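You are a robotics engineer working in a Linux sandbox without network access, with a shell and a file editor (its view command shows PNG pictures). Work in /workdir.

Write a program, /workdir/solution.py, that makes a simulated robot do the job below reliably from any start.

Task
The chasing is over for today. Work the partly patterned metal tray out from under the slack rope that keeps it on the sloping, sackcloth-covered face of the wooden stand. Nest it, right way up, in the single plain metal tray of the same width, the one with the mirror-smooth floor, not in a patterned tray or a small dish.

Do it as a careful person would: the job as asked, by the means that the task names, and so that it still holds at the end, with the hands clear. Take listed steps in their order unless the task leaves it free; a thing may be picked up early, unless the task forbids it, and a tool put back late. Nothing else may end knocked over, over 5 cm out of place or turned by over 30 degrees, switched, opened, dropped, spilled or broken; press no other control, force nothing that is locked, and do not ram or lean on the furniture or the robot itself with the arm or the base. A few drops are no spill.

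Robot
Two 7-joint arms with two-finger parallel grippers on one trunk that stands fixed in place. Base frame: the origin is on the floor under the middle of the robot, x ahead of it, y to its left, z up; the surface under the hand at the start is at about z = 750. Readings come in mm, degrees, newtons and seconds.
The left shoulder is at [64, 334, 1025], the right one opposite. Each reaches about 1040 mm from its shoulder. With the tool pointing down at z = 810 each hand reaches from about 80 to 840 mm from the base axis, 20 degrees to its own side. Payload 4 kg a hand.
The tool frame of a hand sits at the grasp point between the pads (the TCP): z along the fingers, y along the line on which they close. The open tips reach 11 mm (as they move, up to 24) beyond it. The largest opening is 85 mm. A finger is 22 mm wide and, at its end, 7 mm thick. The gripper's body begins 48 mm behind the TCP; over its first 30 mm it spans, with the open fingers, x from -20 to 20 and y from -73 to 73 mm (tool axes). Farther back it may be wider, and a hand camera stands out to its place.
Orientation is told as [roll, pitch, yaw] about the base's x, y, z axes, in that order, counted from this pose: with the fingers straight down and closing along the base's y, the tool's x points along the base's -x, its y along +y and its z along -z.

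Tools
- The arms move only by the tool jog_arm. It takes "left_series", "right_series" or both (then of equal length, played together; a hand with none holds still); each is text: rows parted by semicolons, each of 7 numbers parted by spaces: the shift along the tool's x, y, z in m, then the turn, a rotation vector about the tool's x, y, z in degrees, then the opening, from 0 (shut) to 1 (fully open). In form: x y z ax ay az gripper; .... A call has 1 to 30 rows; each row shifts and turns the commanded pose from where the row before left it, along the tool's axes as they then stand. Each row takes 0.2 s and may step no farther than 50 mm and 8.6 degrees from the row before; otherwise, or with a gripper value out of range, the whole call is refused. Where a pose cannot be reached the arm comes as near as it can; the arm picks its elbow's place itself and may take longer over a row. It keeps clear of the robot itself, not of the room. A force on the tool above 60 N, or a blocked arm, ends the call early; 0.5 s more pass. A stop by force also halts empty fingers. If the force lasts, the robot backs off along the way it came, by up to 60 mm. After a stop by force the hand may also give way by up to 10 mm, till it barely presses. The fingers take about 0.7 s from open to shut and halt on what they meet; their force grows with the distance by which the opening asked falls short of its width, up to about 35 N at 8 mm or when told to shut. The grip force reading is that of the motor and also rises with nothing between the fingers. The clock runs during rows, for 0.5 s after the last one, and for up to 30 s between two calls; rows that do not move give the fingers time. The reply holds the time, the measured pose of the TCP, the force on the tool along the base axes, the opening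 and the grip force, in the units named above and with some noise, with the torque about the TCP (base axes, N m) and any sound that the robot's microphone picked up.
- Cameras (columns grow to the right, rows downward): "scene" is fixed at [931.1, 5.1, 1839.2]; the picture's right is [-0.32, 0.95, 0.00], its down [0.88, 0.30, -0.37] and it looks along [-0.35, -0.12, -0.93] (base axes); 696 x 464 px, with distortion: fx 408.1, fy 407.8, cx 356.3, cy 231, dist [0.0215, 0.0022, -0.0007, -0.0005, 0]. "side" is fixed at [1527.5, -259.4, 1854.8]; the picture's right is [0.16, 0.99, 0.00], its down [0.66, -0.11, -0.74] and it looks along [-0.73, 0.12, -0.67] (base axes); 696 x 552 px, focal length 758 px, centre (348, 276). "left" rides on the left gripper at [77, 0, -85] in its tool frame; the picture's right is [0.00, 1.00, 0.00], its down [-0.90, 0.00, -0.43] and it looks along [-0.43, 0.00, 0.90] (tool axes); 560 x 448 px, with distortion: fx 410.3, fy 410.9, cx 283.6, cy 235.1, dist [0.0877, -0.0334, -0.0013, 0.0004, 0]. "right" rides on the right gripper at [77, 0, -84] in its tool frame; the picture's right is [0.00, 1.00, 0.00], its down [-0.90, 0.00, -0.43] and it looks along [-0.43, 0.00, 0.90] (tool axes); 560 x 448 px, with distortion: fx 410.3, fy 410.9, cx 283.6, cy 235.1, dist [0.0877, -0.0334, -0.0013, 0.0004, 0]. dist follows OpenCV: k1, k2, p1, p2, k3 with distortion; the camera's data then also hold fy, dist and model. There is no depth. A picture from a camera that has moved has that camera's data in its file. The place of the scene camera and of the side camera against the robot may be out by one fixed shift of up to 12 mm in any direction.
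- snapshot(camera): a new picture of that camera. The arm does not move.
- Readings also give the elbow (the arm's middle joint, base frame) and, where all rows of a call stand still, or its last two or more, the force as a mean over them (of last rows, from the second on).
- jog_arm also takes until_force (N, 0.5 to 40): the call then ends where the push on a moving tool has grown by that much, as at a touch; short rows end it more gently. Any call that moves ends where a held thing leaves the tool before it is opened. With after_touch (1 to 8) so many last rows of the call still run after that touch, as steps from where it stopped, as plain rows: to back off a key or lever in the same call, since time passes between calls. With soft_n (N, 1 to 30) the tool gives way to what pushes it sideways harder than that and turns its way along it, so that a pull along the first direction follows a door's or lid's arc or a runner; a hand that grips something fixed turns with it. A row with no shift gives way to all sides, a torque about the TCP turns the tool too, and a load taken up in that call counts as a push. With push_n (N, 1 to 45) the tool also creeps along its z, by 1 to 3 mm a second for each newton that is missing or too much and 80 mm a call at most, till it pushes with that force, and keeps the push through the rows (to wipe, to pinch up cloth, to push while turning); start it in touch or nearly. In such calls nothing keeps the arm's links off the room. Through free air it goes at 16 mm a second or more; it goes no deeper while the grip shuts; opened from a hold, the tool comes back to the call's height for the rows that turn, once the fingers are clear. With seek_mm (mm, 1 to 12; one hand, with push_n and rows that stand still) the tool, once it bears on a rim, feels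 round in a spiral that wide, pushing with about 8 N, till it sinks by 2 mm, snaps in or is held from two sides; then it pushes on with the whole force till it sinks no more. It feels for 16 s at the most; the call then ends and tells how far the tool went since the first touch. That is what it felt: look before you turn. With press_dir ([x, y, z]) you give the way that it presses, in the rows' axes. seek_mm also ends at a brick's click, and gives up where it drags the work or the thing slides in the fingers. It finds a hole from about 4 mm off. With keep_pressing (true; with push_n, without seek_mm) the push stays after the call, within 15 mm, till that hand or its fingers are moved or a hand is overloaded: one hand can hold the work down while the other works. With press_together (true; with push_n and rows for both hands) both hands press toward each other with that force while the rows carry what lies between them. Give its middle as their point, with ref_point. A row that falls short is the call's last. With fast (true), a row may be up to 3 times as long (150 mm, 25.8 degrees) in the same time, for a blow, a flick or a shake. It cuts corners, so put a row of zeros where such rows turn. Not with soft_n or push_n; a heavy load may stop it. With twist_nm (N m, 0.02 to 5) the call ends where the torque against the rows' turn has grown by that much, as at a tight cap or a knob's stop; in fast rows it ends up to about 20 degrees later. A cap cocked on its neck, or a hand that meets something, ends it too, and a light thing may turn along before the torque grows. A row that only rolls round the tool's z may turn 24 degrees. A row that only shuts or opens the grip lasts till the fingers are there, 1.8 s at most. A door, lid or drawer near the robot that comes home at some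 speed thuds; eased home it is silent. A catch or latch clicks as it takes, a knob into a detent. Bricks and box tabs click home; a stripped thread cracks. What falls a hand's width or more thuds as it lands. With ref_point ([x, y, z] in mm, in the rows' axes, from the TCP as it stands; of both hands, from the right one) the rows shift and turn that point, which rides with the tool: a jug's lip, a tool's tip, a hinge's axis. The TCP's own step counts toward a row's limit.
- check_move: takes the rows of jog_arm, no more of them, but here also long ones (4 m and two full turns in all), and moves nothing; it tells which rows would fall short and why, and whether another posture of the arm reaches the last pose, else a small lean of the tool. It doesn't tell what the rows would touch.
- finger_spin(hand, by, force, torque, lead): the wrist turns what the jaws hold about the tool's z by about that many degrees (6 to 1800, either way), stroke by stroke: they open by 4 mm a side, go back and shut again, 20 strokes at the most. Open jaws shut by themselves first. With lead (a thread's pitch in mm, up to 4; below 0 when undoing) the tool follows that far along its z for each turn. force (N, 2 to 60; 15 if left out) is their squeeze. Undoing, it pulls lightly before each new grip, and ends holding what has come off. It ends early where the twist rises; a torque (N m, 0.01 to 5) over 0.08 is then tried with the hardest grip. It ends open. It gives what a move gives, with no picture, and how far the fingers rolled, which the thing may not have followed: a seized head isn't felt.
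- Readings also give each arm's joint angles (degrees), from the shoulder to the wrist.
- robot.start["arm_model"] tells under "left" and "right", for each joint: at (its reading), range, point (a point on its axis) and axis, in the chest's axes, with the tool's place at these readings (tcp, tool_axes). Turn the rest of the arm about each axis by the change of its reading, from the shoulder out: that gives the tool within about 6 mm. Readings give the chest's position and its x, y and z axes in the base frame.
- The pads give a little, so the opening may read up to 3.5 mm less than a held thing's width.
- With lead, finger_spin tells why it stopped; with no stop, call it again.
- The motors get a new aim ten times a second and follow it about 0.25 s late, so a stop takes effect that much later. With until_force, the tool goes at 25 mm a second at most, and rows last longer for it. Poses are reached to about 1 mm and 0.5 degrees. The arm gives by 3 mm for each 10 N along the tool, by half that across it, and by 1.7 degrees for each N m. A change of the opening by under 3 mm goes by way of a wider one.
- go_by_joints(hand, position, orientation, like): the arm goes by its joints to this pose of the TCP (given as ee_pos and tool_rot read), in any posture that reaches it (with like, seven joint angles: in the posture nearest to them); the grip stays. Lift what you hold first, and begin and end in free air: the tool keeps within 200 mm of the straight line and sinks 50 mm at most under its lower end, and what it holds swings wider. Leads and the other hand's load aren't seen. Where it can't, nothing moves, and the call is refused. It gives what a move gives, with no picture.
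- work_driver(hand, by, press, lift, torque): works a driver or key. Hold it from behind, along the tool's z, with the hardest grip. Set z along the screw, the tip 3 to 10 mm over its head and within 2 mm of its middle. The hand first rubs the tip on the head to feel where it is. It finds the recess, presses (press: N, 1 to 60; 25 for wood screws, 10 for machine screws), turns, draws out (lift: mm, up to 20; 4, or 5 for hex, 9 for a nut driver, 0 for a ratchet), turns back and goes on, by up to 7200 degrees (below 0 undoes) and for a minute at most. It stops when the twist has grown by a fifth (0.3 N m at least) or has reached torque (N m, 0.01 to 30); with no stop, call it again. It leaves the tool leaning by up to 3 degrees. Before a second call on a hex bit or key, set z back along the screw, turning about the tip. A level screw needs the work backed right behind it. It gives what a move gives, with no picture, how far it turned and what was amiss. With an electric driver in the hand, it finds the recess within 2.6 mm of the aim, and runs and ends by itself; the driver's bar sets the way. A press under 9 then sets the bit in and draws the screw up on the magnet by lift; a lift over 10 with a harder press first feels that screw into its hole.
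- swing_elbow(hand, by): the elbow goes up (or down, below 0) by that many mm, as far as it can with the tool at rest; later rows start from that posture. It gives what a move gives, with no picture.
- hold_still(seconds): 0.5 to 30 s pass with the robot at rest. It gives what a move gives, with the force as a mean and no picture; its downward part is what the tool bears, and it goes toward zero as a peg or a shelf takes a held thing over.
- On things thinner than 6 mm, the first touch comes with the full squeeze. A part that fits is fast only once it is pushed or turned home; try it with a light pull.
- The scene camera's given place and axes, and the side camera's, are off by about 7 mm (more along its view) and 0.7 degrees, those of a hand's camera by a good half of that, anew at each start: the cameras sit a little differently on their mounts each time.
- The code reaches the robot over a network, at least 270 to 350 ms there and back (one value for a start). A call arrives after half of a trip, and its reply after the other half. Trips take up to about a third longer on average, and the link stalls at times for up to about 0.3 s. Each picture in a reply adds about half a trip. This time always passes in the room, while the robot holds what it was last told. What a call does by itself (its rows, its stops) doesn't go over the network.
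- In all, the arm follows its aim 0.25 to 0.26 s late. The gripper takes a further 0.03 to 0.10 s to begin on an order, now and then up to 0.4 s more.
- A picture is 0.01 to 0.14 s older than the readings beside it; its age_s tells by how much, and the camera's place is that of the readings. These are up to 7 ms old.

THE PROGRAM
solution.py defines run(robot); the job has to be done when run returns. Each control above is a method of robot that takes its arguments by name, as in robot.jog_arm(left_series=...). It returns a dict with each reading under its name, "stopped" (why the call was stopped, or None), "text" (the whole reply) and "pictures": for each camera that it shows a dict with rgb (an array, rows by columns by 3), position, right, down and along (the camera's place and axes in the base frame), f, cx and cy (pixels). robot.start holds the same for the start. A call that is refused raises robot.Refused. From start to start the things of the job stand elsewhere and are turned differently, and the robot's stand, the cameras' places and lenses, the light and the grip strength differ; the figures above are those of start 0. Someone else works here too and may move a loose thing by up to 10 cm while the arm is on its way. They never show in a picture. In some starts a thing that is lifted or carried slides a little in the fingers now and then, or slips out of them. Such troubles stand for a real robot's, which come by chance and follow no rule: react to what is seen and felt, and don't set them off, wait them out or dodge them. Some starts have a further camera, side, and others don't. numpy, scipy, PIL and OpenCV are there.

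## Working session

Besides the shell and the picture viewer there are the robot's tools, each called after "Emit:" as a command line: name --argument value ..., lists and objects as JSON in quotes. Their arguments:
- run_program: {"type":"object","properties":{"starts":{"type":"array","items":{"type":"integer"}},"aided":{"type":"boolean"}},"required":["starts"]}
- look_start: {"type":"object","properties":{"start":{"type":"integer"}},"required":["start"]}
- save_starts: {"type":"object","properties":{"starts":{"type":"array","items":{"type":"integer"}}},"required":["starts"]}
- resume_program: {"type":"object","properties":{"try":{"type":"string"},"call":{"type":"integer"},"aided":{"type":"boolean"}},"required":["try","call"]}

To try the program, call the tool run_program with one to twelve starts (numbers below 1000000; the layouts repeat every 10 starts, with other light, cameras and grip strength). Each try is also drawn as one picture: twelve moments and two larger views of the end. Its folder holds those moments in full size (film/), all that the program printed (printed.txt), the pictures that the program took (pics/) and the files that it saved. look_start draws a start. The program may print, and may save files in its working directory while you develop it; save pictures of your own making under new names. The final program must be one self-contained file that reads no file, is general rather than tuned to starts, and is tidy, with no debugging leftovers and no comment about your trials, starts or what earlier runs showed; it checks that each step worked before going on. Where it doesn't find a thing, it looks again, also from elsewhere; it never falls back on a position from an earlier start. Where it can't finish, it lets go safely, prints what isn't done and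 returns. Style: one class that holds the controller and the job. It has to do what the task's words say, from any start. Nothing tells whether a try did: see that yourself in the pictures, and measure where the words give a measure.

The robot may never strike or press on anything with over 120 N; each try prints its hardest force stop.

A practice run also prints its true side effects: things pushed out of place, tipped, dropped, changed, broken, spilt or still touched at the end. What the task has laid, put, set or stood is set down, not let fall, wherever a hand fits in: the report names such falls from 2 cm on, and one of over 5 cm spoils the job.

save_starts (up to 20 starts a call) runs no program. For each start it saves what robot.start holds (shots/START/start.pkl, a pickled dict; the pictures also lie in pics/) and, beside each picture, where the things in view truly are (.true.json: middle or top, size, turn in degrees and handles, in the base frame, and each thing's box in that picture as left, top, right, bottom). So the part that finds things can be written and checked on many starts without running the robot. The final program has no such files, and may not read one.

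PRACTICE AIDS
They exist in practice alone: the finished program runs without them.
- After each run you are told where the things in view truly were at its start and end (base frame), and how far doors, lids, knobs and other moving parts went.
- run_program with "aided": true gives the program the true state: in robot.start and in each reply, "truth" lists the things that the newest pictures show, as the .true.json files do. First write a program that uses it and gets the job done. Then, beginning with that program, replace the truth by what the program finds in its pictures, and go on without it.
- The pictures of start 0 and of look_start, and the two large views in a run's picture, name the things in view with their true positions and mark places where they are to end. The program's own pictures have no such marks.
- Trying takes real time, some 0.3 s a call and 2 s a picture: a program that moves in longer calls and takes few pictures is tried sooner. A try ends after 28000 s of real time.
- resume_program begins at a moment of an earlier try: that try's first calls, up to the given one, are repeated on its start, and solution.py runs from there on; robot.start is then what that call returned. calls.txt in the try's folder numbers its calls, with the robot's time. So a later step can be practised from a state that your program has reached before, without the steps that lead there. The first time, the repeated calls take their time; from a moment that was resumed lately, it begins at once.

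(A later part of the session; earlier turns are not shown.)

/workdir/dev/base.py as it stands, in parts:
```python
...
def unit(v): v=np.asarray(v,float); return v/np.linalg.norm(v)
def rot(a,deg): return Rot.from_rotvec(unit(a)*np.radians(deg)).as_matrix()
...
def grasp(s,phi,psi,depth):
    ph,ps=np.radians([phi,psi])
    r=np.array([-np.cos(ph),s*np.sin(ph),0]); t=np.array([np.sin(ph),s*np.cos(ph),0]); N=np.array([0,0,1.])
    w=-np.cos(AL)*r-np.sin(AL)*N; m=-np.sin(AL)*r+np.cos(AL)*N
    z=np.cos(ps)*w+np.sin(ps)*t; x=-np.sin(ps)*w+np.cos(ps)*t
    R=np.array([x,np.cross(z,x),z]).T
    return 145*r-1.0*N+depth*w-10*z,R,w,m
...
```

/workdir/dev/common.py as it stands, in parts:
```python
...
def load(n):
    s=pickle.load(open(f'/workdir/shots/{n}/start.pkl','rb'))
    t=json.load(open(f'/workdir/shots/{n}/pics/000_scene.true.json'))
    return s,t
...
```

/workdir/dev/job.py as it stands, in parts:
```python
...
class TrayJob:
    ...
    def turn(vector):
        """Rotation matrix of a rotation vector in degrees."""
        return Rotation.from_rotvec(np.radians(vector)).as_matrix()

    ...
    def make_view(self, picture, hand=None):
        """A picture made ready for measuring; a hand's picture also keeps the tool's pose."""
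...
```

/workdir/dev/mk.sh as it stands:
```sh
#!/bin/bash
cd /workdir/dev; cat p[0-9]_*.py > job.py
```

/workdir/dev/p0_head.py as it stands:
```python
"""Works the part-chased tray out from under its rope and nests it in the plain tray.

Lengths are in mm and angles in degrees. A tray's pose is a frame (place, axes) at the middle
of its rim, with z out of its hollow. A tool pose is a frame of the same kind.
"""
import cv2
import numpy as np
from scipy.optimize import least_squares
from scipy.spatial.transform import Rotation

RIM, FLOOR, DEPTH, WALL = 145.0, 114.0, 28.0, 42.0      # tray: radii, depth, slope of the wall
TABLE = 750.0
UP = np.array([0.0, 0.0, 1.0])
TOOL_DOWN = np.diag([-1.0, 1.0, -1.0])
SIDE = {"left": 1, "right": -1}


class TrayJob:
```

View /workdir/start0/pics/000_scene.png

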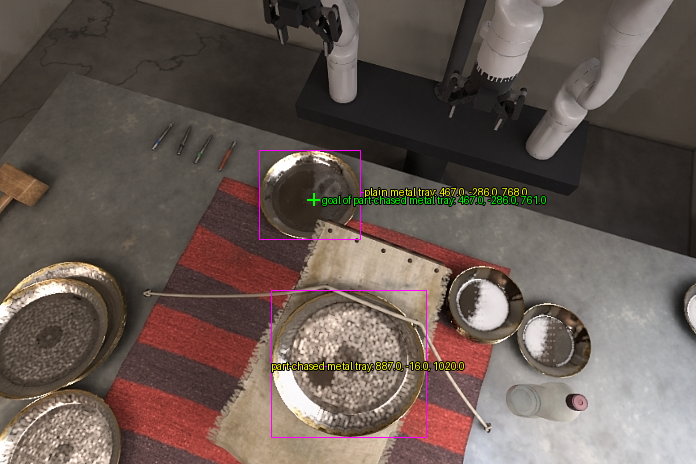

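View /workdir/start0/pics/000_side.png

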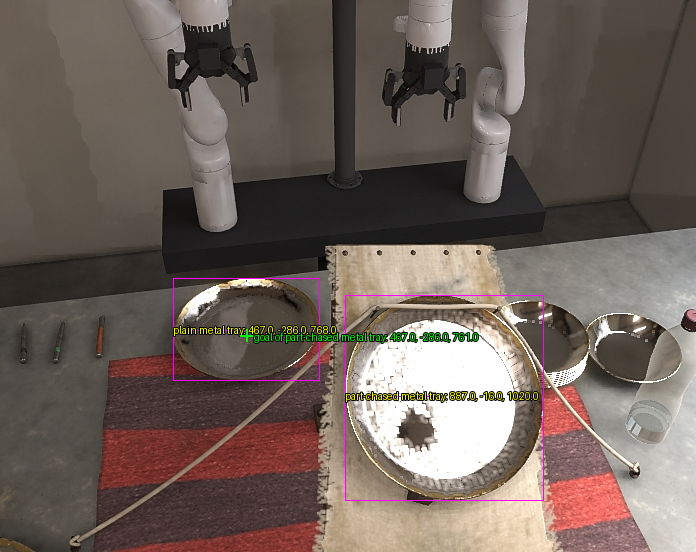

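```bash
cd /workdir; cat runs/004_start20/printed.txt | cut -c1-330; cat dev/g2.py; python3 -c "
import json;t=json.load(open('shots/0/pics/000_scene.true.json'));print(json.dumps(t)[:3000])"
```

```text
joints t 5.9 pos [642.2, -197.3, 1285.4] rot [-41.3, 63.3, 163.0] F [0.4, 0.8, -0.2] M [-0.02, -0.02, -0.02] w 85.3 gf 0.0 q [-45.5, 4.6, -48.3, 97.1, -61.3, 25.2, 52.8] stop None []
move err 6.3 1.88 t 9.7 pos [867.0, -163.1, 1159.6] rot [-35.7, 19.8, 142.6] F [0.6, 0.0, 0.2] M [0.0, 0.0, 0.02] w 17.1 gf 0.1 q [6.9, 58.6, 8.8, 2.1, -22.0, 81.3, -40.1] stop None []
move err 8.1 1.91 t 12.7 pos [890.1, -175.6, 1081.8] rot [-35.8, 19.8, 142.6] F [0.6, -0.4, 0.1] M [0.02, 0.03, -0.01] w 17.1 gf 0.0 q [6.8, 55.2, 7.1, 24.9, -22.8, 63.3, -32.1] stop None []
hold empty t 14.4 pos [890.1, -175.6, 1082.0] rot [-35.8, 19.8, 142.6] F [-0.2, 0.0, -0.1] M [0.0, 0.01, 0.02] w 17.1 gf 0.0 q [6.8, 55.2, 7.1, 24.9, -22.8, 63.4, -32.1] stop None []
move err 6.6 1.91 t 18.1 pos [879.9, -152.8, 1056.6] rot [-35.8, 19.8, 142.6] F [0.2, -1.2, -0.2] M [0.0, 0.0, 0.04] w 17.1 gf 0.2 q [9.4, 52.5, 6.8, 35.4, -22.5, 55.5, -31.3] stop None []
hold in t 20.0 pos [880.0, -153.2, 1057.0] rot [-35.8, 19.8, 142.6] F [-0.3, -0.3, -0.4] M [0.01, 0.04, 0.01] w 17.1 gf 0.0 q [9.3, 52.5, 6.8, 35.3, -22.5, 55.6, -31.3] stop None []
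move err 6.4 1.91 t 22.4 pos [879.6, -154.1, 1056.0] rot [-35.8, 19.8, 142.6] F [0.0, 0.0, -0.5] M [0.0, 0.0, 0.01] w 8.4 gf 0.0 q [9.2, 52.3, 6.8, 35.7, -22.6, 55.3, -31.1] stop None []
move err 7.0 1.09 t 24.7 pos [879.9, -153.9, 1057.4] rot [-35.4, 19.2, 141.8] F [4.7, 1.5, 1.1] M [-0.03, 0.51, -0.48] w 3.7 gf 34.4 q [9.6, 52.8, 7.5, 34.1, -22.3, 56.8, -32.9] stop None []
hold closed t 26.5 pos [879.9, -153.9, 1057.4] rot [-35.4, 19.2, 141.8] F [3.6, 0.9, 2.2] M [0.01, 0.51, -0.53] w 3.7 gf 34.3 q [9.6, 52.8, 7.5, 34.1, -22.3, 56.8, -32.9] stop None []
[{'name': 'part-chased metal tray', 'centre': [885.0, -17.0, 1023.0], 'size': [291.0, 291.0, 30.0], 'yaw': 91.0, 'tilt': 29, 'foot_top_z': [925.0, 1121.0]}, {'name': 'plain metal tray', 'centre': [467.0, -287.0, 768.0], 'size': [291.0, 291.0, 30.0], 'yaw': -87.0, 'tilt': 2, 'foot_top_z': [749.0, 787.0]}]
move err 7.2 1.00 t 29.2 pos [881.1, -152.5, 1065.9] rot [-38.8, 22.8, 140.9] F [3.2, 0.1, 0.4] M [0.06, 0.48, -0.41] w 3.7 gf 33.9 q [9.7, 49.0, 6.0, 43.4, -23.2, 47.0, -28.8] stop None []
hold 5 t 31.1 pos [881.1, -152.5, 1065.9] rot [-38.8, 22.8, 140.9] F [2.8, -0.2, 0.7] M [0.05, 0.47, -0.43] w 3.7 gf 34.4 q [9.7, 49.0, 6.0, 43.4, -23.2, 47.0, -28.8] stop None []
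[{'name': 'part-chased metal tray', 'centre': [888.0, -15.0, 1032.0], 'size': [291.0, 291.0, 30.0], 'yaw': 91.0, 'tilt': 24, 'foot_top_z': [945.0, 1120.0]}, {'name': 'plain metal tray', 'centre': [467.0, -287.0, 768.0], 'size': [291.0, 291.0, 30.0], 'yaw': -87.0, 'tilt': 2, 'foot_top_z': [749.0, 787.0]}]
move err 6.3 1.02 t 33.8 pos [883.4, -151.7, 1074.1] rot [-41.9, 26.7, 140.3] F [4.9, 0.4, -0.1] M [0.0, 0.57, -0.62] w 3.7 gf 33.7 q [9.5, 46.4, 4.3, 49.9, -24.0, 38.7, -24.6] stop None []
hold 10 t 35.6 pos [883.4, -151.7, 1074.1] rot [-41.9, 26.7, 140.3] F [6.4, 0.3, -0.5] M [-0.08, 0.55, -0.71] w 3.7 gf 34.5 q [9.5, 46.4, 4.2, 49.9, -24.0, 38.7, -24.6] stop None []
[{'name': 'part-chased metal tray', 'centre': [892.0, -14.0, 1040.0], 'size': [291.0, 291.0, 30.0], 'yaw': 91.0, 'tilt': 20, 'foot_top_z': [962.0, 1118.0]}, {'name': 'plain metal tray', 'centre': [467.0, -287.0, 768.0], 'size': [291.0, 291.0, 30.0], 'yaw': -87.0, 'tilt': 2, 'foot_top_z': [749.0, 787.0]}]
move err 6.8 0.62 t 38.5 pos [897.0, -150.1, 1073.3] rot [-43.4, 28.0, 140.7] F [0.9, 0.3, -0.8] M [0.03, 0.39, -0.3] w 3.7 gf 34.1 q [8.4, 48.1, 2.6, 48.1, -24.8, 37.4, -22.1] stop None []
hold 12 t 40.4 pos [896.9, -150.1, 1073.6] rot [-43.4, 28.0, 140.7] F [2.4, 0.8, -0.7] M [0.0, 0.44, -0.29] w 3.7 gf 33.6 q [8.4, 48.1, 2.6, 48.1, -24.8, 37.4, -22.1] stop None []
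[{'name': 'part-chased metal tray', 'centre': [902.0, -13.0, 1039.0], 'size': [291.0, 291.0, 30.0], 'yaw': 92.0, 'tilt': 18, 'foot_top_z': [964.0, 1113.0]}, {'name': 'plain metal tray', 'centre': [467.0, -287.0, 768.0], 'size': [291.0, 291.0, 30.0], 'yaw': -87.0, 'tilt': 2, 'foot_top_z': [749.0, 787.0]}]
move err 6.6 0.66 t 43.5 pos [917.8, -152.7, 1062.6] rot [-43.4, 28.0, 140.8] F [1.1, 1.0, -0.2] M [0.02, 0.42, -0.3] w 3.7 gf 34.6 q [7.9, 52.1, 2.9, 41.8, -24.7, 39.6, -22.6] stop None []
hold 12 t 45.4 pos [917.7, -152.6, 1062.7] rot [-43.4, 28.1, 140.8] F [1.1, 1.0, 0.2] M [0.0, 0.43, -0.28] w 3.7 gf 33.8 q [7.9, 52.1, 3.0, 41.8, -24.7, 39.6, -22.6] stop None []
[{'name': 'part-chased metal tray', 'centre': [923.0, -15.0, 1028.0], 'size': [291.0, 291.0, 30.0], 'yaw': 92.0, 'tilt': 18, 'foot_top_z': [953.0, 1102.0]}, {'name': 'plain metal tray', 'centre': [467.0, -287.0, 768.0], 'size': [291.0, 291.0, 30.0], 'yaw': -87.0, 'tilt': 2, 'foot_top_z': [749.0, 787.0]}]
move err 7.8 1.52 t 48.9 pos [931.8, -148.3, 1093.1] rot [-46.8, 31.8, 139.9] F [-0.7, -0.2, -4.5] M [-0.56, -0.03, 0.03] w 3.7 gf 34.9 q [7.7, 52.0, 2.0, 40.0, -24.9, 37.1, -20.5] stop None []
hold 16 t 50.8 pos [931.8, -148.3, 1093.1] rot [-46.8, 31.9, 139.9] F [-0.7, 0.6, -3.3] M [-0.52, 0.02, 0.0] w 3.7 gf 34.2 q [7.7, 52.0, 2.0, 40.0, -24.9, 37.2, -20.5] stop None []
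[{'name': 'part-chased metal tray', 'centre': [937.0, -11.0, 1056.0], 'size': [291.0, 291.0, 30.0], 'yaw': 93.0, 'tilt': 14, 'foot_top_z': [991.0, 1122.0]}, {'name': 'plain metal tray', 'centre': [467.0, -287.0, 768.0], 'size': [291.0, 291.0, 30.0], 'yaw': -87.0, 'tilt': 2, 'foot_top_z': [749.0, 787.0]}]
move err 10.3 1.53 t 55.3 pos [929.7, -139.7, 1147.5] rot [-51.8, 36.2, 137.9] F [-0.2, 0.4, -4.1] M [-0.59, 0.05, -0.01] w 3.7 gf 34.7 q [7.8, 48.3, 0.4, 42.2, -25.3, 32.9, -17.9] stop None []
hold 22 t 57.1 pos [930.0, -140.1, 1148.0] rot [-51.8, 36.2, 137.9] F [0.6, -0.9, -2.9] M [-0.54, 0.02, 0.02] w 3.7 gf 34.2 q [7.8, 48.3, 0.4, 42.0, -25.2, 33.0, -18.0] stop None []
[{'name': 'part-chased metal tray', 'centre': [937.0, -3.0, 1113.0], 'size': [291.0, 291.0, 30.0], 'yaw': 93.0, 'tilt': 10, 'foot_top_z': [1062.0, 1163.0]}, {'name': 'plain metal tray', 'centre': [467.0, -287.0, 768.0], 'size': [291.0, 291.0, 30.0], 'yaw': -87.0, 'tilt': 2, 'foot_top_z': [749.0, 787.0]}]
from common import *
from base import *
np.set_printoptions(precision=1,suppress=True,linewidth=200)
n=unit([.488,.148,.86]); F=frame(n)
AL=np.radians(42)
def grasp(s,phi,psi,depth):
    ph,ps=np.radians([phi,psi])
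    r=np.array([-np.cos(ph),s*np.sin(ph),0]); t=np.array([np.sin(ph),s*np.cos(ph),0]); N=np.array([0,0,1.])
    w=-np.cos(AL)*r-np.sin(AL)*N
    z=np.cos(ps)*w+np.sin(ps)*t; x=-np.sin(ps)*w+np.cos(ps)*t
    R=np.array([x,np.cross(z,x),z]).T
    return 145*r+depth*w-10*z,R
def box(x,y,z,k=4):
    return np.array(np.meshgrid(np.linspace(-x,x,3),np.linspace(*y,3),np.linspace(*z,k))).reshape(3,-1).T
def gripper(o):
    g=o/2; pts=[box(11,(g,g+7),(-13,24),6),box(13,(g+5,g+18),(-25,-5))]
    for a in np.linspace(0,1,6): pts.append(box(8,(g+22+a*(35-g*.7),g+32+a*(30-g*.7)),(-20-a*40,-16-a*40),2))
    pts.append(box(20,(g+5,g+20),(-50,-22))); pts.append(box(20,(0,62),(-80,-55)));pts.append(box(38,(0,40),(-142,-80)))
    p=np.vstack(pts); p=np.vstack([p,p*[1,-1,1]])
    return p
def seg(P,a,b):
    a=np.array(a,float);d=np.array(b)-a; t=np.clip((P-a)@d/(d@d),0,1); return np.linalg.norm(P-a-np.outer(t,d),axis=1)
def clear(s,P,R,o):
    G=gripper(o)@R.T+P
    if s<0: rope=[(-127,-92,2),(-78,-158,-27),(160,-515,-315)]
    else: rope=[(-127,92,2),(-92,135,-27),(105,370,-175)]
    dr=min(seg(G,a,b).min() for a,b in zip(rope,rope[1:]))-4
    dn=seg(G,(-119.5,92*s,-30),(-119.5,92*s,12)).min()-3
    e=(-G[:,1]-(160+.1*(G[:,0]+78))) if s<0 else (G[:,1]-132)
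    db=np.hypot(np.maximum(e,0),np.maximum(G[:,2]+30,0))+np.minimum(0,np.maximum(e,G[:,2]+30))
    return dr,dn,db.min()
def out(P,R,tilt,slide):
    T=rot([0,1,0],-tilt); pv=np.array([-113,0,-30.])
    return T@(P-pv)+pv+[slide,0,3],T@R
if __name__=='__main__':
  for s,ys in((-1,[(887,-266),(887,-66),(887,-16),(887,34),(837,-16)]),(1,[(887,234),(887,34),(887,-16),(887,-66),(837,-16)])):
    sh=np.array([62,330*s,1025.])
    for phi in(60,70,80,90):
        for psi in(0,20,30,40,50,60):
            P,R=grasp(s,phi,psi,12)
            d=[]
            for x,y in ys:
                c=np.array([x,y,1020])+15*n
                d.append([int(np.linalg.norm(c+F@(p-309.5*r[:,2])-sh)) for p,r in((P-40*R[:,2],R),(P,R),out(P,R,12,35))])
            print(s,phi,psi,np.array(clear(s,P,R,16)),d)
{"time_s": 0.0, "things": [{"name": "part-chased metal tray", "centre": [887.0, -16.0, 1020.0], "size": [291.0, 291.0, 30.0], "yaw": 90.0, "tilt": 30, "foot_top_z": [916.0, 1123.0], "box": [271, 290, 426, 437]}, {"name": "plain metal tray", "centre": [467.0, -286.0, 768.0], "size": [291.0, 291.0, 30.0], "yaw": -87.0, "tilt": 2, "foot_top_z": [749.0, 787.0], "box": [259, 150, 360, 239]}]}
```

```bash
cd /workdir/dev; cat > g4.py <<'E'
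from base import *
np.set_printoptions(precision=0,suppress=True,linewidth=200)
L1,L2=420.8,314.4
def srs(sh,P,R):
    W=P-309.5*R[:,2]; d=np.linalg.norm(W-sh); a=(W-sh)/d
    if d>=L1+L2 or d<243: return d,None
    x=(L1**2-L2**2+d*d)/2/d; r=np.sqrt(L1**2-x*x)
    up=unit(np.array([0,0,1.])-a*a[2]); sd=np.cross(a,up)
    o=[]
    for sw in(-40,-20,0,20,40):
        E=sh+a*x+r*(np.cos(np.radians(sw))*up+np.sin(np.radians(sw))*sd)
        o.append(np.degrees(np.arccos(unit(W-E)@R[:,2])))
    return d,np.array(o),W
for s,pls in((-1,[(467,-286),(400,-375),(440,-128),(375,-245),(330,-450),(340,-100)]),(1,[(436,47),(380,0),(400,140)])):
    sh=np.array([62,330*s,1025.]); g,G,w,m=grasp(s,90,57,12)
    for p in pls:
        print(s,p)
        for yaw in(0,15,30,45,60):
            A=rot([0,0,1],-s*yaw)
            print('  ',yaw,*[srs(sh,np.array([*p,z])+A@g,A@G) for z in(800,1000,1230)])
E
python3 g4.py | sed 's/array//g; s/np.float64//g; s/\.[0-9]*//g'; cat ../runs/004_start20/calls.txt | head -20
```

```text
-1 (467, -286)
   0 ((285), ([112,  92,  73,  53,  35]), ([ 199, -551,  907])) ((273), ([108,  88,  68,  48,  28]), ([ 199, -551, 1107])) ((406), ([114,  96,  78,  60,  45]), ([ 199, -551, 1337]))
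   15 ((373), ([107,  88,  68,  49,  30]), ([ 277, -612,  907])) ((363), ([111,  92,  73,  54,  37]), ([ 277, -612, 1107])) ((472), ([120, 103,  86,  71,  57]), ([ 277, -612, 1337]))
   30 ((457), ([107,  89,  72,  55,  41]), ([ 368, -650,  907])) ((449), ([115,  97,  80,  64,  51]), ([ 368, -650, 1107])) ((541), ([125, 110,  95,  82,  71]), ([ 368, -650, 1337]))
   45 ((536), ([109,  94,  79,  66,  57]), ([ 465, -663,  907])) ((529), ([119, 104,  89,  76,  66]), ([ 465, -663, 1107])) ((609), ([130, 117, 105,  94,  85]), ([ 465, -663, 1337]))
   60 ((606), ([113, 101,  89,  80,  73]), ([ 563, -651,  907])) ((600), ([124, 111, 100,  90,  82]), ([ 563, -651, 1107])) ((671), ([135, 125, 116, 108, 102]), ([ 563, -651, 1337]))
-1 (400, -375)
   0 ((339), ([106,  86,  67,  47,  29]), ([ 132, -640,  907])) ((328), ([113,  94,  75,  57,  40]), ([ 132, -640, 1107])) ((445), ([129, 111,  94,  78,  65]), ([ 132, -640, 1337]))
   15 ((416), ([107,  88,  70,  54,  40]), ([ 210, -701,  907])) ((407), ([116,  99,  81,  65,  52]), ([ 210, -701, 1107])) ((506), ([132, 116, 100,  86,  74]), ([ 210, -701, 1337]))
   30 ((487), ([109,  92,  77,  63,  53]), ([ 301, -739,  907])) ((480), ([120, 104,  89,  75,  65]), ([ 301, -739, 1107])) ((567), ([136, 121, 108,  96,  86]), ([ 301, -739, 1337]))
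   45 ((552), ([112,  98,  85,  75,  67]), ([ 398, -752,  907])) ((545), ([125, 111,  97,  86,  78]), ([ 398, -752, 1107])) ((623), ([140, 128, 116, 106,  98]), ([ 398, -752, 1337]))
   60 ((608), ([117, 105,  95,  87,  82]), ([ 496, -740,  907])) ((602), ([130, 118, 107,  98,  92]), ([ 496, -740, 1107])) ((673), ([144, 135, 126, 118, 112]), ([ 496, -740, 1337]))
-1 (440, -128)
   0 ((173), None) ((151), None) ((337), ([92, 73, 54, 36, 21]), ([ 172, -393, 1337]))
   15 ((253), ([117,  98,  80,  62,  46]), ([ 250, -454,  907])) ((239), None) ((384), ([107,  88,  69,  51,  35]), ([ 250, -454, 1337]))
   30 ((343), ([108,  89,  70,  50,  30]), ([ 341, -492,  907])) ((332), ([108,  89,  69,  49,  30]), ([ 341, -492, 1107])) ((448), ([115,  97,  79,  63,  49]), ([ 341, -492, 1337]))
   45 ((431), ([106,  88,  70,  52,  35]), ([ 438, -505,  907])) ((423), ([112,  93,  75,  58,  43]), ([ 438, -505, 1107])) ((519), ([121, 104,  89,  75,  63]), ([ 438, -505, 1337]))
   60 ((514), ([108,  91,  76,  61,  50]), ([ 536, -493,  907])) ((507), ([116, 100,  84,  70,  59]), ([ 536, -493, 1107])) ((590), ([126, 112,  99,  88,  78]), ([ 536, -493, 1337]))
-1 (375, -245)
   0 ((220), None) ((203), None) ((363), ([130, 112,  94,  77,  61]), ([ 107, -510, 1337]))
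   15 ((294), ([105,  85,  65,  45,  26]), ([ 185, -571,  907])) ((282), ([112,  93,  74,  55,  37]), ([ 185, -571, 1107])) ((413), ([130, 112,  95,  78,  64]), ([ 185, -571, 1337]))
   30 ((370), ([105,  86,  67,  49,  34]), ([ 276, -609,  907])) ((360), ([115,  97,  79,  62,  47]), ([ 276, -609, 1107])) ((470), ([132, 115,  99,  84,  71]), ([ 276, -609, 1337]))
   45 ((442), ([107,  90,  73,  58,  46]), ([ 373, -622,  907])) ((434), ([119, 101,  85,  71,  59]), ([ 373, -622, 1107])) ((528), ([135, 120, 105,  92,  81]), ([ 373, -622, 1337]))
   60 ((509), ([110,  94,  80,  68,  59]), ([ 471, -610,  907])) ((502), ([123, 107,  93,  81,  71]), ([ 471, -610, 1107])) ((585), ([139, 125, 113, 101,  92]), ([ 471, -610, 1337]))
-1 (330, -450)
   0 ((402), ([105,  87,  70,  54,  41]), ([  62, -715,  907])) ((394), ([117, 100,  84,  68,  56]), ([  62, -715, 1107])) ((496), ([137, 121, 106,  92,  80]), ([  62, -715, 1337]))
   15 ((467), ([108,  92,  76,  63,  54]), ([ 140, -776,  907])) ((459), ([121, 105,  90,  77,  67]), ([ 140, -776, 1107])) ((549), ([140, 125, 112,  99,  89]), ([ 140, -776, 1337]))
   30 ((525), ([111,  97,  84,  73,  66]), ([ 231, -814,  907])) ((518), ([125, 111,  98,  87,  78]), ([ 231, -814, 1107])) ((600), ([143, 131, 119, 108,  99]), ([ 231, -814, 1337]))
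   45 ((576), ([115, 103,  92,  84,  78]), ([ 328, -827,  907])) ((569), ([129, 117, 106,  96,  90]), ([ 328, -827, 1107])) ((644), ([148, 137, 127, 118, 111]), ([ 328, -827, 1337]))
   60 ((617), ([120, 109, 100,  94,  90]), ([ 426, -815,  907])) ((611), ([134, 123, 114, 106, 101]), ([ 426, -815, 1107])) ((681), ([152, 143, 135, 128, 123]), ([ 426, -815, 1337]))
-1 (340, -100)
   0 ((123), None) ((90), None) ((314), ([136, 117,  99,  81,  63]), ([  72, -365, 1337]))
   15 ((175), None) ((153), None) ((338), ([121, 102,  84,  66,  49]), ([ 150, -426, 1337]))
   30 ((252), ([110,  91,  71,  51,  32]), ([ 241, -464,  907])) ((237), None) ((383), ([122, 104,  86,  68,  52]), ([ 241, -464, 1337]))
   45 ((334), ([107,  87,  67,  48,  28]), ([ 338, -477,  907])) ((323), ([112,  93,  74,  55,  37]), ([ 338, -477, 1107])) ((442), ([125, 108,  90,  74,  60]), ([ 338, -477, 1337]))
   60 ((414), ([107,  88,  70,  53,  38]), ([ 436, -465,  907])) ((405), ([115,  97,  80,  63,  49]), ([ 436, -465, 1107])) ((505), ([129, 113,  97,  83,  71]), ([ 436, -465, 1337]))
1 (436, 47)
   0 ((159), None) ((135), None) ((330), ([27, 13, 19, 37, 56]), ([ 168,  312, 1337]))
   15 ((222), None) ((205), None) ((365), ([18, 32, 51, 70, 89]), ([ 246,  373, 1337]))
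   30 ((309), ([ 39,  56,  75,  93, 111]), ([337, 411, 907])) ((297), ([ 25,  44,  64,  84, 103]), ([ 337,  411, 1107])) ((423), ([ 35,  50,  67,  85, 103]), ([ 337,  411, 1337]))
   45 ((401), ([ 31,  50,  68,  87, 106]), ([434, 424, 907])) ((392), ([ 33,  50,  69,  88, 107]), ([ 434,  424, 1107])) ((494), ([ 51,  64,  79,  95, 112]), ([ 434,  424, 1337]))
   60 ((491), ([ 41,  55,  71,  88, 105]), ([532, 412, 907])) ((483), ([ 49,  62,  77,  94, 111]), ([ 532,  412, 1107])) ((570), ([ 67,  78,  90, 104, 119]), ([ 532,  412, 1337]))
1 (380, 0)
   0 ((143), None) ((116), None) ((322), ([66, 47, 29, 16, 22]), ([ 112,  265, 1337]))
   15 ((173), None) ((152), None) ((337), ([14, 21, 38, 57, 77]), ([ 190,  326, 1337]))
   30 ((250), ([ 54,  69,  85, 102, 119]), ([281, 364, 907])) ((236), None) ((382), ([27, 42, 60, 79, 98]), ([ 281,  364, 1337]))
   45 ((340), ([ 33,  52,  71,  90, 108]), ([378, 377, 907])) ((330), ([ 27,  46,  66,  86, 106]), ([ 378,  377, 1107])) ((446), ([ 42,  57,  73,  91, 109]), ([ 378,  377, 1337]))
   60 ((431), ([ 34,  51,  69,  87, 105]), ([476, 365, 907])) ((423), ([ 39,  55,  73,  91, 109]), ([ 476,  365, 1107])) ((519), ([ 58,  70,  84, 100, 116]), ([ 476,  365, 1337]))
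1 (400, 140)
   0 ((156), None) ((131), None) ((328), ([ 36,  52,  71,  89, 109]), ([ 132,  405, 1337]))
   15 ((232), None) ((216), None) ((371), ([ 44,  60,  78,  96, 115]), ([ 210,  466, 1337]))
   30 ((317), ([ 29,  49,  69,  89, 108]), ([301, 504, 907])) ((306), ([ 32,  51,  71,  90, 110]), ([ 301,  504, 1107])) ((429), ([ 53,  68,  84, 102, 120]), ([ 301,  504, 1337]))
   45 ((402), ([ 34,  51,  69,  88, 107]), ([398, 517, 907])) ((393), ([ 44,  59,  76,  95, 113]), ([ 398,  517, 1107])) ((495), ([ 65,  77,  92, 108, 125]), ([ 398,  517, 1337]))
   60 ((482), ([ 48,  59,  74,  91, 108]), ([496, 505, 907])) ((474), ([ 58,  70,  84, 100, 117]), ([ 496,  505, 1107])) ((562), ([ 78,  88, 101, 115, 129]), ([ 496,  505, 1337]))
1 5.9 s go_by_joints
2 9.7 s jog_arm
3 10.1 s snapshot
4 12.7 s jog_arm
5 14.4 s hold_still
6 14.8 s snapshot
7 15.3 s snapshot
8 18.1 s jog_arm
9 20.0 s hold_still
10 20.3 s snapshot
11 20.8 s snapshot
12 22.4 s jog_arm
13 24.7 s jog_arm
14 26.5 s hold_still
15 26.8 s snapshot
16 27.3 s snapshot
17 29.2 s jog_arm
18 31.1 s hold_still
19 31.4 s snapshot
20 31.8 s snapshot
```

```bash
cd /workdir/dev; cat > p3_move.py <<'E'

    # ------------------------------------------------------------------ moving

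    def pose(self, hand):
        """The measured pose of a hand."""
        turned = Rotation.from_euler("xyz", self.reading[hand + "_tool_rot"], degrees=True)
        return np.array(self.reading[hand + "_ee_pos"], float), turned.as_matrix() @ TOOL_DOWN

    @staticmethod
    def compose(outer, inner):
        """A frame given within another one, in the outer one's own terms."""
        return outer[0] + outer[1] @ inner[0], outer[1] @ inner[1]

    @staticmethod
    def invert(frame):
        return -frame[1].T @ frame[0], frame[1].T

    def steps(self, start, path, step, turn):
        """The frames from `start` through those of the path, in steps no larger than given."""
        frames = []
        for goal in path:
            shift = goal[0] - start[0]
            spin = Rotation.from_matrix(start[1].T @ goal[1]).as_rotvec(degrees=True)
            count = max(1, int(np.ceil(max(np.linalg.norm(shift) / step, np.linalg.norm(spin) / turn))))
            frames += [(start[0] + shift * k / count, start[1] @ self.turn(spin * k / count))
                       for k in range(1, count + 1)]
            start = goal
        return frames

    @staticmethod
    def series(start, frames, grips):
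        """The text of the rows that lead from `start` through the frames."""
        rows = []
        for frame, grip in zip(frames, grips):
            shift = start[1].T @ (frame[0] - start[0]) / 1000
            spin = Rotation.from_matrix(start[1].T @ frame[1]).as_rotvec(degrees=True)
            rows.append(" ".join(f"{value:.6f}" for value in (*shift, *spin, grip)))
            start = frame
        return ";".join(rows)

    def move(self, hand, path, step=40.0, turn=7.0, grip=None, still=2, until_force=None):
        """Leads a hand through the poses of a path. Returns why it was stopped, or None."""
        start = self.pose(hand)
        frames = self.steps(start, path, step, turn)
        goal = self.grip[hand] if grip is None else grip
        grips = [*np.linspace(self.grip[hand], goal, len(frames) + 1)[1:], *[goal] * still]
        frames += [frames[-1] if frames else start] * still
        self.grip[hand] = goal
        options = {} if until_force is None else {"until_force": until_force}
        for k in range(0, len(frames), 30):
            rows = self.series(start, frames[k:k + 30], grips[k:k + 30])
            self.reading = self.robot.jog_arm(**{hand + "_series": rows}, **options)
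            if self.reading["stopped"]:
                break
            start = frames[k:k + 30][-1]
        return self.reading["stopped"]

    def go_by_joints(self, hand, pose, like):
        orientation = Rotation.from_matrix(pose[1] @ TOOL_DOWN).as_euler("xyz", degrees=True)
        self.reading = self.robot.go_by_joints(hand=hand, position=pose[0].tolist(),
                                               orientation=orientation.tolist(), like=like)

    def rest(self, seconds=0.6):
        self.reading = self.robot.hold_still(seconds=seconds)

    def gaze(self, hand, eye, target):
        """The tool pose that puts the hand's camera at `eye`, looking at the target."""
        along = self.unit(target - eye)
        down = self.axes(along, SHOULDER[hand] - eye)[:, 0]
        axes = np.column_stack([np.cross(down, along), down, along]) @ CAMERA[1].T
        return eye - axes @ CAMERA[0], axes

    def look(self, camera):
        picture = self.robot.snapshot(camera=camera)["pictures"][camera]
        return self.make_view(picture, camera if camera in SIDE else None)

    def pinch(self, side, skew, bite=12.0):
        """A hold on the wall at a tray's left or right, with the fingers skewed toward its x.

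        Gives the tool's pose in the tray's frame, the way down the wall and the wall's normal.
        """
        out = np.array([0.0, side, 0.0])
        cos, sin = np.cos(np.radians(WALL)), np.sin(np.radians(WALL))
        down, normal = -cos * out - sin * UP, cos * UP - sin * out
        z = self.turn(-side * skew * normal) @ down
        z[0] = abs(z[0])
        x = np.cross(normal, z)
        x *= np.sign(x[2])
        axes = np.column_stack([x, np.cross(z, x), z])
        return (RIM * out - UP + bite * down - 10 * z, axes), down, normal
E
cat >> p0_head.py <<'E'
E
python3 - <<'E'
import re
s=open('/workdir/dev/p0_head.py').read()
s=s.replace('SIDE = {"left": 1, "right": -1}\n','''SIDE = {"left": 1, "right": -1}
SHOULDER = {hand: np.array([62.0, 330.0 * side, 1025.0]) for hand, side in SIDE.items()}
WRIST = 309.5                                           # from the wrist's middle to the TCP
CAMERA = (np.array([77.0, 0.0, -85.0]),                 # a hand's camera in its tool frame
          Rotation.from_euler("zy", [90, -25.5], degrees=True).as_matrix())
''')
open('/workdir/dev/p0_head.py','w').write(s)
E
./mk.sh; python3 - <<'E'
import sys; sys.path.insert(0,'/workdir/dev')
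import job, base, numpy as np
np.set_printoptions(precision=3,suppress=True)
print(job.CAMERA[1], base.CAMR)
j=job.TrayJob()
for s in(-1,1):
    print(j.pinch(s,57)); print(base.grasp(s,90,57,12))
E
```

```text
[[ 0.    -0.903 -0.431]
 [ 1.     0.     0.   ]
 [ 0.    -0.431  0.903]] [[ 0.    -0.903 -0.43 ]
 [ 1.     0.     0.   ]
 [ 0.    -0.43   0.903]]
((array([  -8.387, -140.13 ,   -5.385]), array([[ 0.545, -0.   ,  0.839],
       [-0.623, -0.669,  0.405],
       [ 0.561, -0.743, -0.364]])), array([-0.   ,  0.743, -0.669]), array([0.   , 0.669, 0.743]))
(array([  -8.387, -140.13 ,   -5.385]), array([[ 0.545, -0.   ,  0.839],
       [-0.623, -0.669,  0.405],
       [ 0.561, -0.743, -0.364]]), array([ 0.   ,  0.743, -0.669]), array([0.   , 0.669, 0.743]))
((array([ -8.387, 140.13 ,  -5.385]), array([[ 0.545,  0.   ,  0.839],
       [ 0.623, -0.669, -0.405],
       [ 0.561,  0.743, -0.364]])), array([-0.   , -0.743, -0.669]), array([ 0.   , -0.669,  0.743]))
(array([ -8.387, 140.13 ,  -5.385]), array([[ 0.545,  0.   ,  0.839],
       [ 0.623, -0.669, -0.405],
       [ 0.561,  0.743, -0.364]]), array([ 0.   , -0.743, -0.669]), array([ 0.   , -0.669,  0.743]))
```

```bash
cd /workdir/dev; python3 - <<'E'
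s=open('p3_move.py').read()
a=s.index("        z = self.turn(-side * skew * normal)"); b=s.index("        axes = np.column_stack([x, np.cross(z, x), z])")
s=s[:a]+"""        cos, sin = np.cos(np.radians(skew)), np.sin(np.radians(skew))
        z, x = cos * down + sin * AHEAD, cos * AHEAD - sin * down
"""+s[b:]
open('p3_move.py','w').write(s)
s=open('p0_head.py').read()
s=s.replace("UP = np.array([0.0, 0.0, 1.0])","AHEAD, LEFT, UP = np.eye(3)")
open('p0_head.py','w').write(s)
E
cat > dbg.py <<'E'


import pickle
np.set_printoptions(precision=1, suppress=True, linewidth=220)
class Spy:
    """Development only: logs every call."""
    def __init__(s, robot):
        s.r = robot; s.start = robot.start; s.Refused = robot.Refused; s.log = [('start', None, robot.start)]; s.n = 0; s.tag = ''; s.last = robot.start
    def __getattr__(s, name):
        f = getattr(s.r, name)
        def call(**kw):
            r = f(**kw); s.n += name != 'check_move'
            if name == 'snapshot':
                r2 = dict(s.last); r2.update(r); s.log.append(('%d %s' % (s.n, s.tag), kw['camera'], r2))
                if 'truth' in r:
                    print('   #%d' % s.n, kw['camera'], [(t['name'][:5], t['centre'], t['tilt'], t['foot_top_z']) for t in r['truth'] if 'tray' in t['name']])
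            elif name == 'check_move':
                print('   check', r['text'][:300])
            else:
                s.last = r
                hs = [h for h in SIDE if h + '_series' in kw or kw.get('hand') == h] or [getattr(s, 'h', 'right')]
                s.h = h = hs[0]
                print('   #%d %s %s t %.0f' % (s.n, name[:4], h[0], r['t']), *[r[h + k] for k in ('_ee_pos', '_tool_rot', '_force', '_moment', '_gripper_width', '_grip_force')], np.round(r[h + '_joint angles']).astype(int).tolist(), r['stopped'] or '',
                      ' '.join(l for l in r['text'].split('\n') if any(w in l.lower() for w in ('sound', 'short', 'heard', 'thud'))))
            return r
        return call
    def dump(s): pickle.dump(s.log, open('log.pkl', 'wb'))
E
sed -i 's/s.log = \[/s.h = "right"; s.log = [/; s/getattr(s, .h., .right.)/s.h/' dbg.py
cat > ex3.py <<'E'
class Ex(TrayJob):
    def __init__(self, robot):
        self.robot = robot; self.reading = robot.start
        self.mount = {h: np.zeros(6) for h in SIDE}; self.grip = {h: 1.0 for h in SIDE}
    def go(s):
        T = s.robot.start['truth']
        n = s.unit([.486, .123, .865])
        work = np.array([t for t in T if t['name'].startswith('part')][0]['centre']) + 14 * n, s.axes(n)
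        plain = np.array([t for t in T if t['name'].startswith('plain')][0]['centre']) + 14 * UP
        h, o = ('right', 'left') if work[0][1] < 120 else ('left', 'right'); side = SIDE[h]
        like = [0, 10, 0, 80, 0, 50, 0]
        eye = plain + [-60, -side * 340, 400]
        s.go_by_joints(o, s.gaze(o, eye, plain), like); s.look(o)
        c = work[0]
        s.go_by_joints(h, s.gaze(h, c + [-290, side * 230, 350], c), like); s.look(h)
        s.move(h, [s.gaze(h, c + [-130, side * 250, 250], c)]); s.look(h)
        hold, down, normal = s.pinch(side, 57 if h == 'right' else 53)
        at = lambda tray, off: s.compose(tray, (hold[0] + off, hold[1]))
        s.move(h, [at(work, -35 * down + 25 * UP + [-25, 0, 0])], grip=.2); s.look(h)
        s.move(h, [at(work, -35 * down + 2 * normal)], step=15); s.look(h)
        s.move(h, [at(work, 2 * normal)], step=4, until_force=5)
        s.move(h, [], grip=.1); s.move(h, [], grip=0, still=5); s.rest(); s.look(h)
        hold = s.compose(s.invert(work), s.pose(h))
        pv = np.array([-113, 0, -30.]); path = []
        for tilt, du, dn in [(5, 0, 1), (10, 0, 2), (12, 15, 3), (12, 38, 4), (16, 40, 30), (22, 20, 70)]:
            R = s.turn([0, -tilt, 0]); path.append(s.compose(work, (pv - R @ pv + [du, 0, dn], R)))
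        def carry(path, step, turn, **kw):
            now = s.compose(s.pose(h), s.invert(hold))
            return s.move(h, [s.compose(f, hold) for f in s.steps(now, path, step, turn)], step=49, turn=8.4, **kw)
        carry(path, 5, 2); s.rest(); s.look(h); s.look('side')
        for yaw in range(0, 80, 5):
            A = s.turn([0, 0, -side * yaw]); P = s.compose((plain, A), hold); W = P[0] - WRIST * P[1][:, 2]
            if np.linalg.norm(W - SHOULDER[h]) > 420 and W[0] > 280: break
        print('yaw', yaw)
        top = 1240
        carry([(np.array([c[0], (c[1] + plain[1]) / 2, top]), s.turn([0, 0, -side * 10]))], 20, 3); s.rest(); s.look(h); s.look('side')
        carry([(np.array([plain[0], plain[1], top]), A)], 30, 3); s.rest(); s.look(h); s.look('side')
        carry([(plain + 110 * UP, A)], 30, 3); s.rest(); s.look(h); s.look(o); s.look('side')
        def tilted(tilt, lift):
            R = s.turn([side * tilt, 0, 0]); pv = np.array([0, -side * FLOOR, -DEPTH])
            return s.compose((plain, A), (pv - R @ pv + lift * UP, R))
        carry([tilted(8, 25)], 15, 2); s.rest(); s.look(o)
        carry([tilted(8, 0)], 3, 1, until_force=2); s.rest(); s.look(o); s.look('side')
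        carry([tilted(0, 3)], 3, .5, until_force=3); s.rest(); s.look(o); s.look('side'); s.look(h)
        P = s.pose(h); m = A @ normal; out = A @ (side * LEFT)
        s.move(h, [(P[0] + 6 * m, P[1])], step=1.5, grip=.2); s.rest(); s.look(o); s.look('side'); s.look(h)
        for d in (10, 20, 35):
            s.move(h, [(P[0] + 6 * m + d * (out + .4 * UP), P[1])], step=3); s.rest(); s.look(o); s.look(h)
        s.move(h, [(P[0] + 60 * out + 150 * UP, P[1])]); s.rest(); s.look(o); s.look('side'); s.look(h)
def run(robot):
    spy = Spy(robot)
    try: Ex(spy).go()
    finally: spy.dump()
E
./mk.sh; cat job.py dbg.py ex3.py > ../solution.py; python3 -m py_compile ../solution.py
```

```text
(no output)
```

Emit:
run_program --starts '[0]' --aided true

```text
start 0: the program ran to its end; ended at 109 s after 67 calls; force stops 0; side effects: none; picture: runs/005_start0/film.png
truly, at the start (base frame, mm): part-chased metal tray middle [887.0, -16.0, 1020.0], turned 90.0 degrees; plain metal tray middle [467.0, -286.0, 768.0], turned -87.0 degrees
truly, at the end (base frame, mm): part-chased metal tray middle [466.0, -283.0, 774.0], turned 116.0 degrees; plain metal tray middle [466.0, -283.0, 768.0], turned -86.0 degrees; crescent punch middle [420.0, -580.0, 756.0], turned -180.0 degrees; green-banded liner punch middle [420.0, -660.0, 756.0], turned 178.0 degrees; black-banded dot punch middle [410.0, -730.0, 756.0], turned -173.0 degrees; blue-banded ring punch middle [420.0, -800.0, 756.0], turned 174.0 degrees; petal-patterned metal dish middle [627.0, 256.0, 806.0], turned 170.0 degrees
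787.0])]
   #49 side [('part-', [464.0, -276.0, 781.0], 2, [757.0, 805.0]), ('plain', [466.0, -283.0, 768.0], 2, [749.0, 787.0])]
   #50 right [('part-', [464.0, -276.0, 781.0], 2, [757.0, 805.0]), ('plain', [466.0, -283.0, 768.0], 2, [749.0, 787.0])]
   #51 jog_ r t 91 [518.6, -419.5, 811.6] [-61.7, 36.2, 156.8] [0.9, -0.2, -1.2] [0.0, -0.01, -0.02] 17.3 0.6 [-57, 60, -12, 112, -74, 60, 118]  
   #52 hold r t 93 [518.6, -419.4, 811.7] [-61.7, 36.2, 156.8] [0.8, -0.6, -2.1] [-0.01, 0.0, 0.0] 17.3 0.7 [-57, 60, -12, 112, -74, 60, 118]  
   #53 left [('part-', [466.0, -283.0, 777.0], 3, [752.0, 803.0]), ('plain', [466.0, -283.0, 768.0], 2, [749.0, 788.0])]
   #54 right [('part-', [466.0, -283.0, 777.0], 3, [752.0, 803.0]), ('plain', [466.0, -283.0, 768.0], 2, [749.0, 788.0])]
   #55 jog_ r t 96 [524.9, -427.9, 817.7] [-61.7, 36.2, 157.3] [-0.7, -1.0, 0.5] [0.05, 0.02, 0.03] 16.9 0.0 [-57, 60, -11, 110, -72, 61, 115]  
   #56 hold r t 98 [524.8, -427.8, 817.7] [-61.7, 36.2, 157.3] [-0.7, 0.6, -0.2] [-0.02, -0.02, 0.02] 16.9 0.0 [-57, 60, -11, 110, -72, 61, 115]  
   #57 left [('part-', [466.0, -283.0, 774.0], 2, [753.0, 794.0]), ('plain', [466.0, -283.0, 768.0], 2, [749.0, 787.0])]
   #58 right [('part-', [466.0, -283.0, 774.0], 2, [753.0, 794.0]), ('plain', [466.0, -283.0, 768.0], 2, [749.0, 787.0])]
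   #59 jog_ r t 101 [530.6, -442.5, 823.9] [-61.7, 36.2, 157.3] [0.0, 0.0, -0.1] [0.0, 0.0, 0.0] 16.9 0.0 [-57, 59, -11, 107, -70, 62, 112]  
   #60 hold r t 103 [530.5, -442.4, 823.8] [-61.7, 36.2, 157.3] [-0.1, 0.1, 0.3] [0.0, 0.0, 0.01] 16.9 0.1 [-57, 59, -11, 107, -70, 62, 112]  
   #61 left [('part-', [466.0, -283.0, 774.0], 2, [753.0, 794.0]), ('plain', [466.0, -283.0, 768.0], 2, [749.0, 787.0])]
   #62 right [('part-', [466.0, -283.0, 774.0], 2, [753.0, 794.0]), ('plain', [466.0, -283.0, 768.0], 2, [749.0, 787.0])]
   #63 jog_ r t 106 [540.4, -468.0, 954.0] [-61.9, 36.6, 156.6] [0.5, 0.3, 0.0] [-0.01, 0.0, 0.01] 16.9 0.0 [-58, 44, -11, 104, -66, 71, 94]  
   #64 hold r t 107 [540.5, -467.8, 953.8] [-61.9, 36.5, 156.6] [-0.5, -0.2, 1.4] [-0.01, 0.01, 0.0] 16.9 0.1 [-58, 44, -11, 104, -66, 71, 94]  
   #65 left [('part-', [466.0, -283.0, 774.0], 2, [753.0, 794.0]), ('plain', [466.0, -283.0, 768.0], 2, [749.0, 787.0])]
   #66 side [('part-', [466.0, -283.0, 774.0], 2, [753.0, 794.0]), ('plain', [466.0, -283.0, 768.0], 2, [749.0, 787.0])]
   #67 right [('part-', [466.0, -283.0, 774.0], 2, [753.0, 794.0]), ('plain', [466.0, -283.0, 768.0], 2, [749.0, 787.0])]
```

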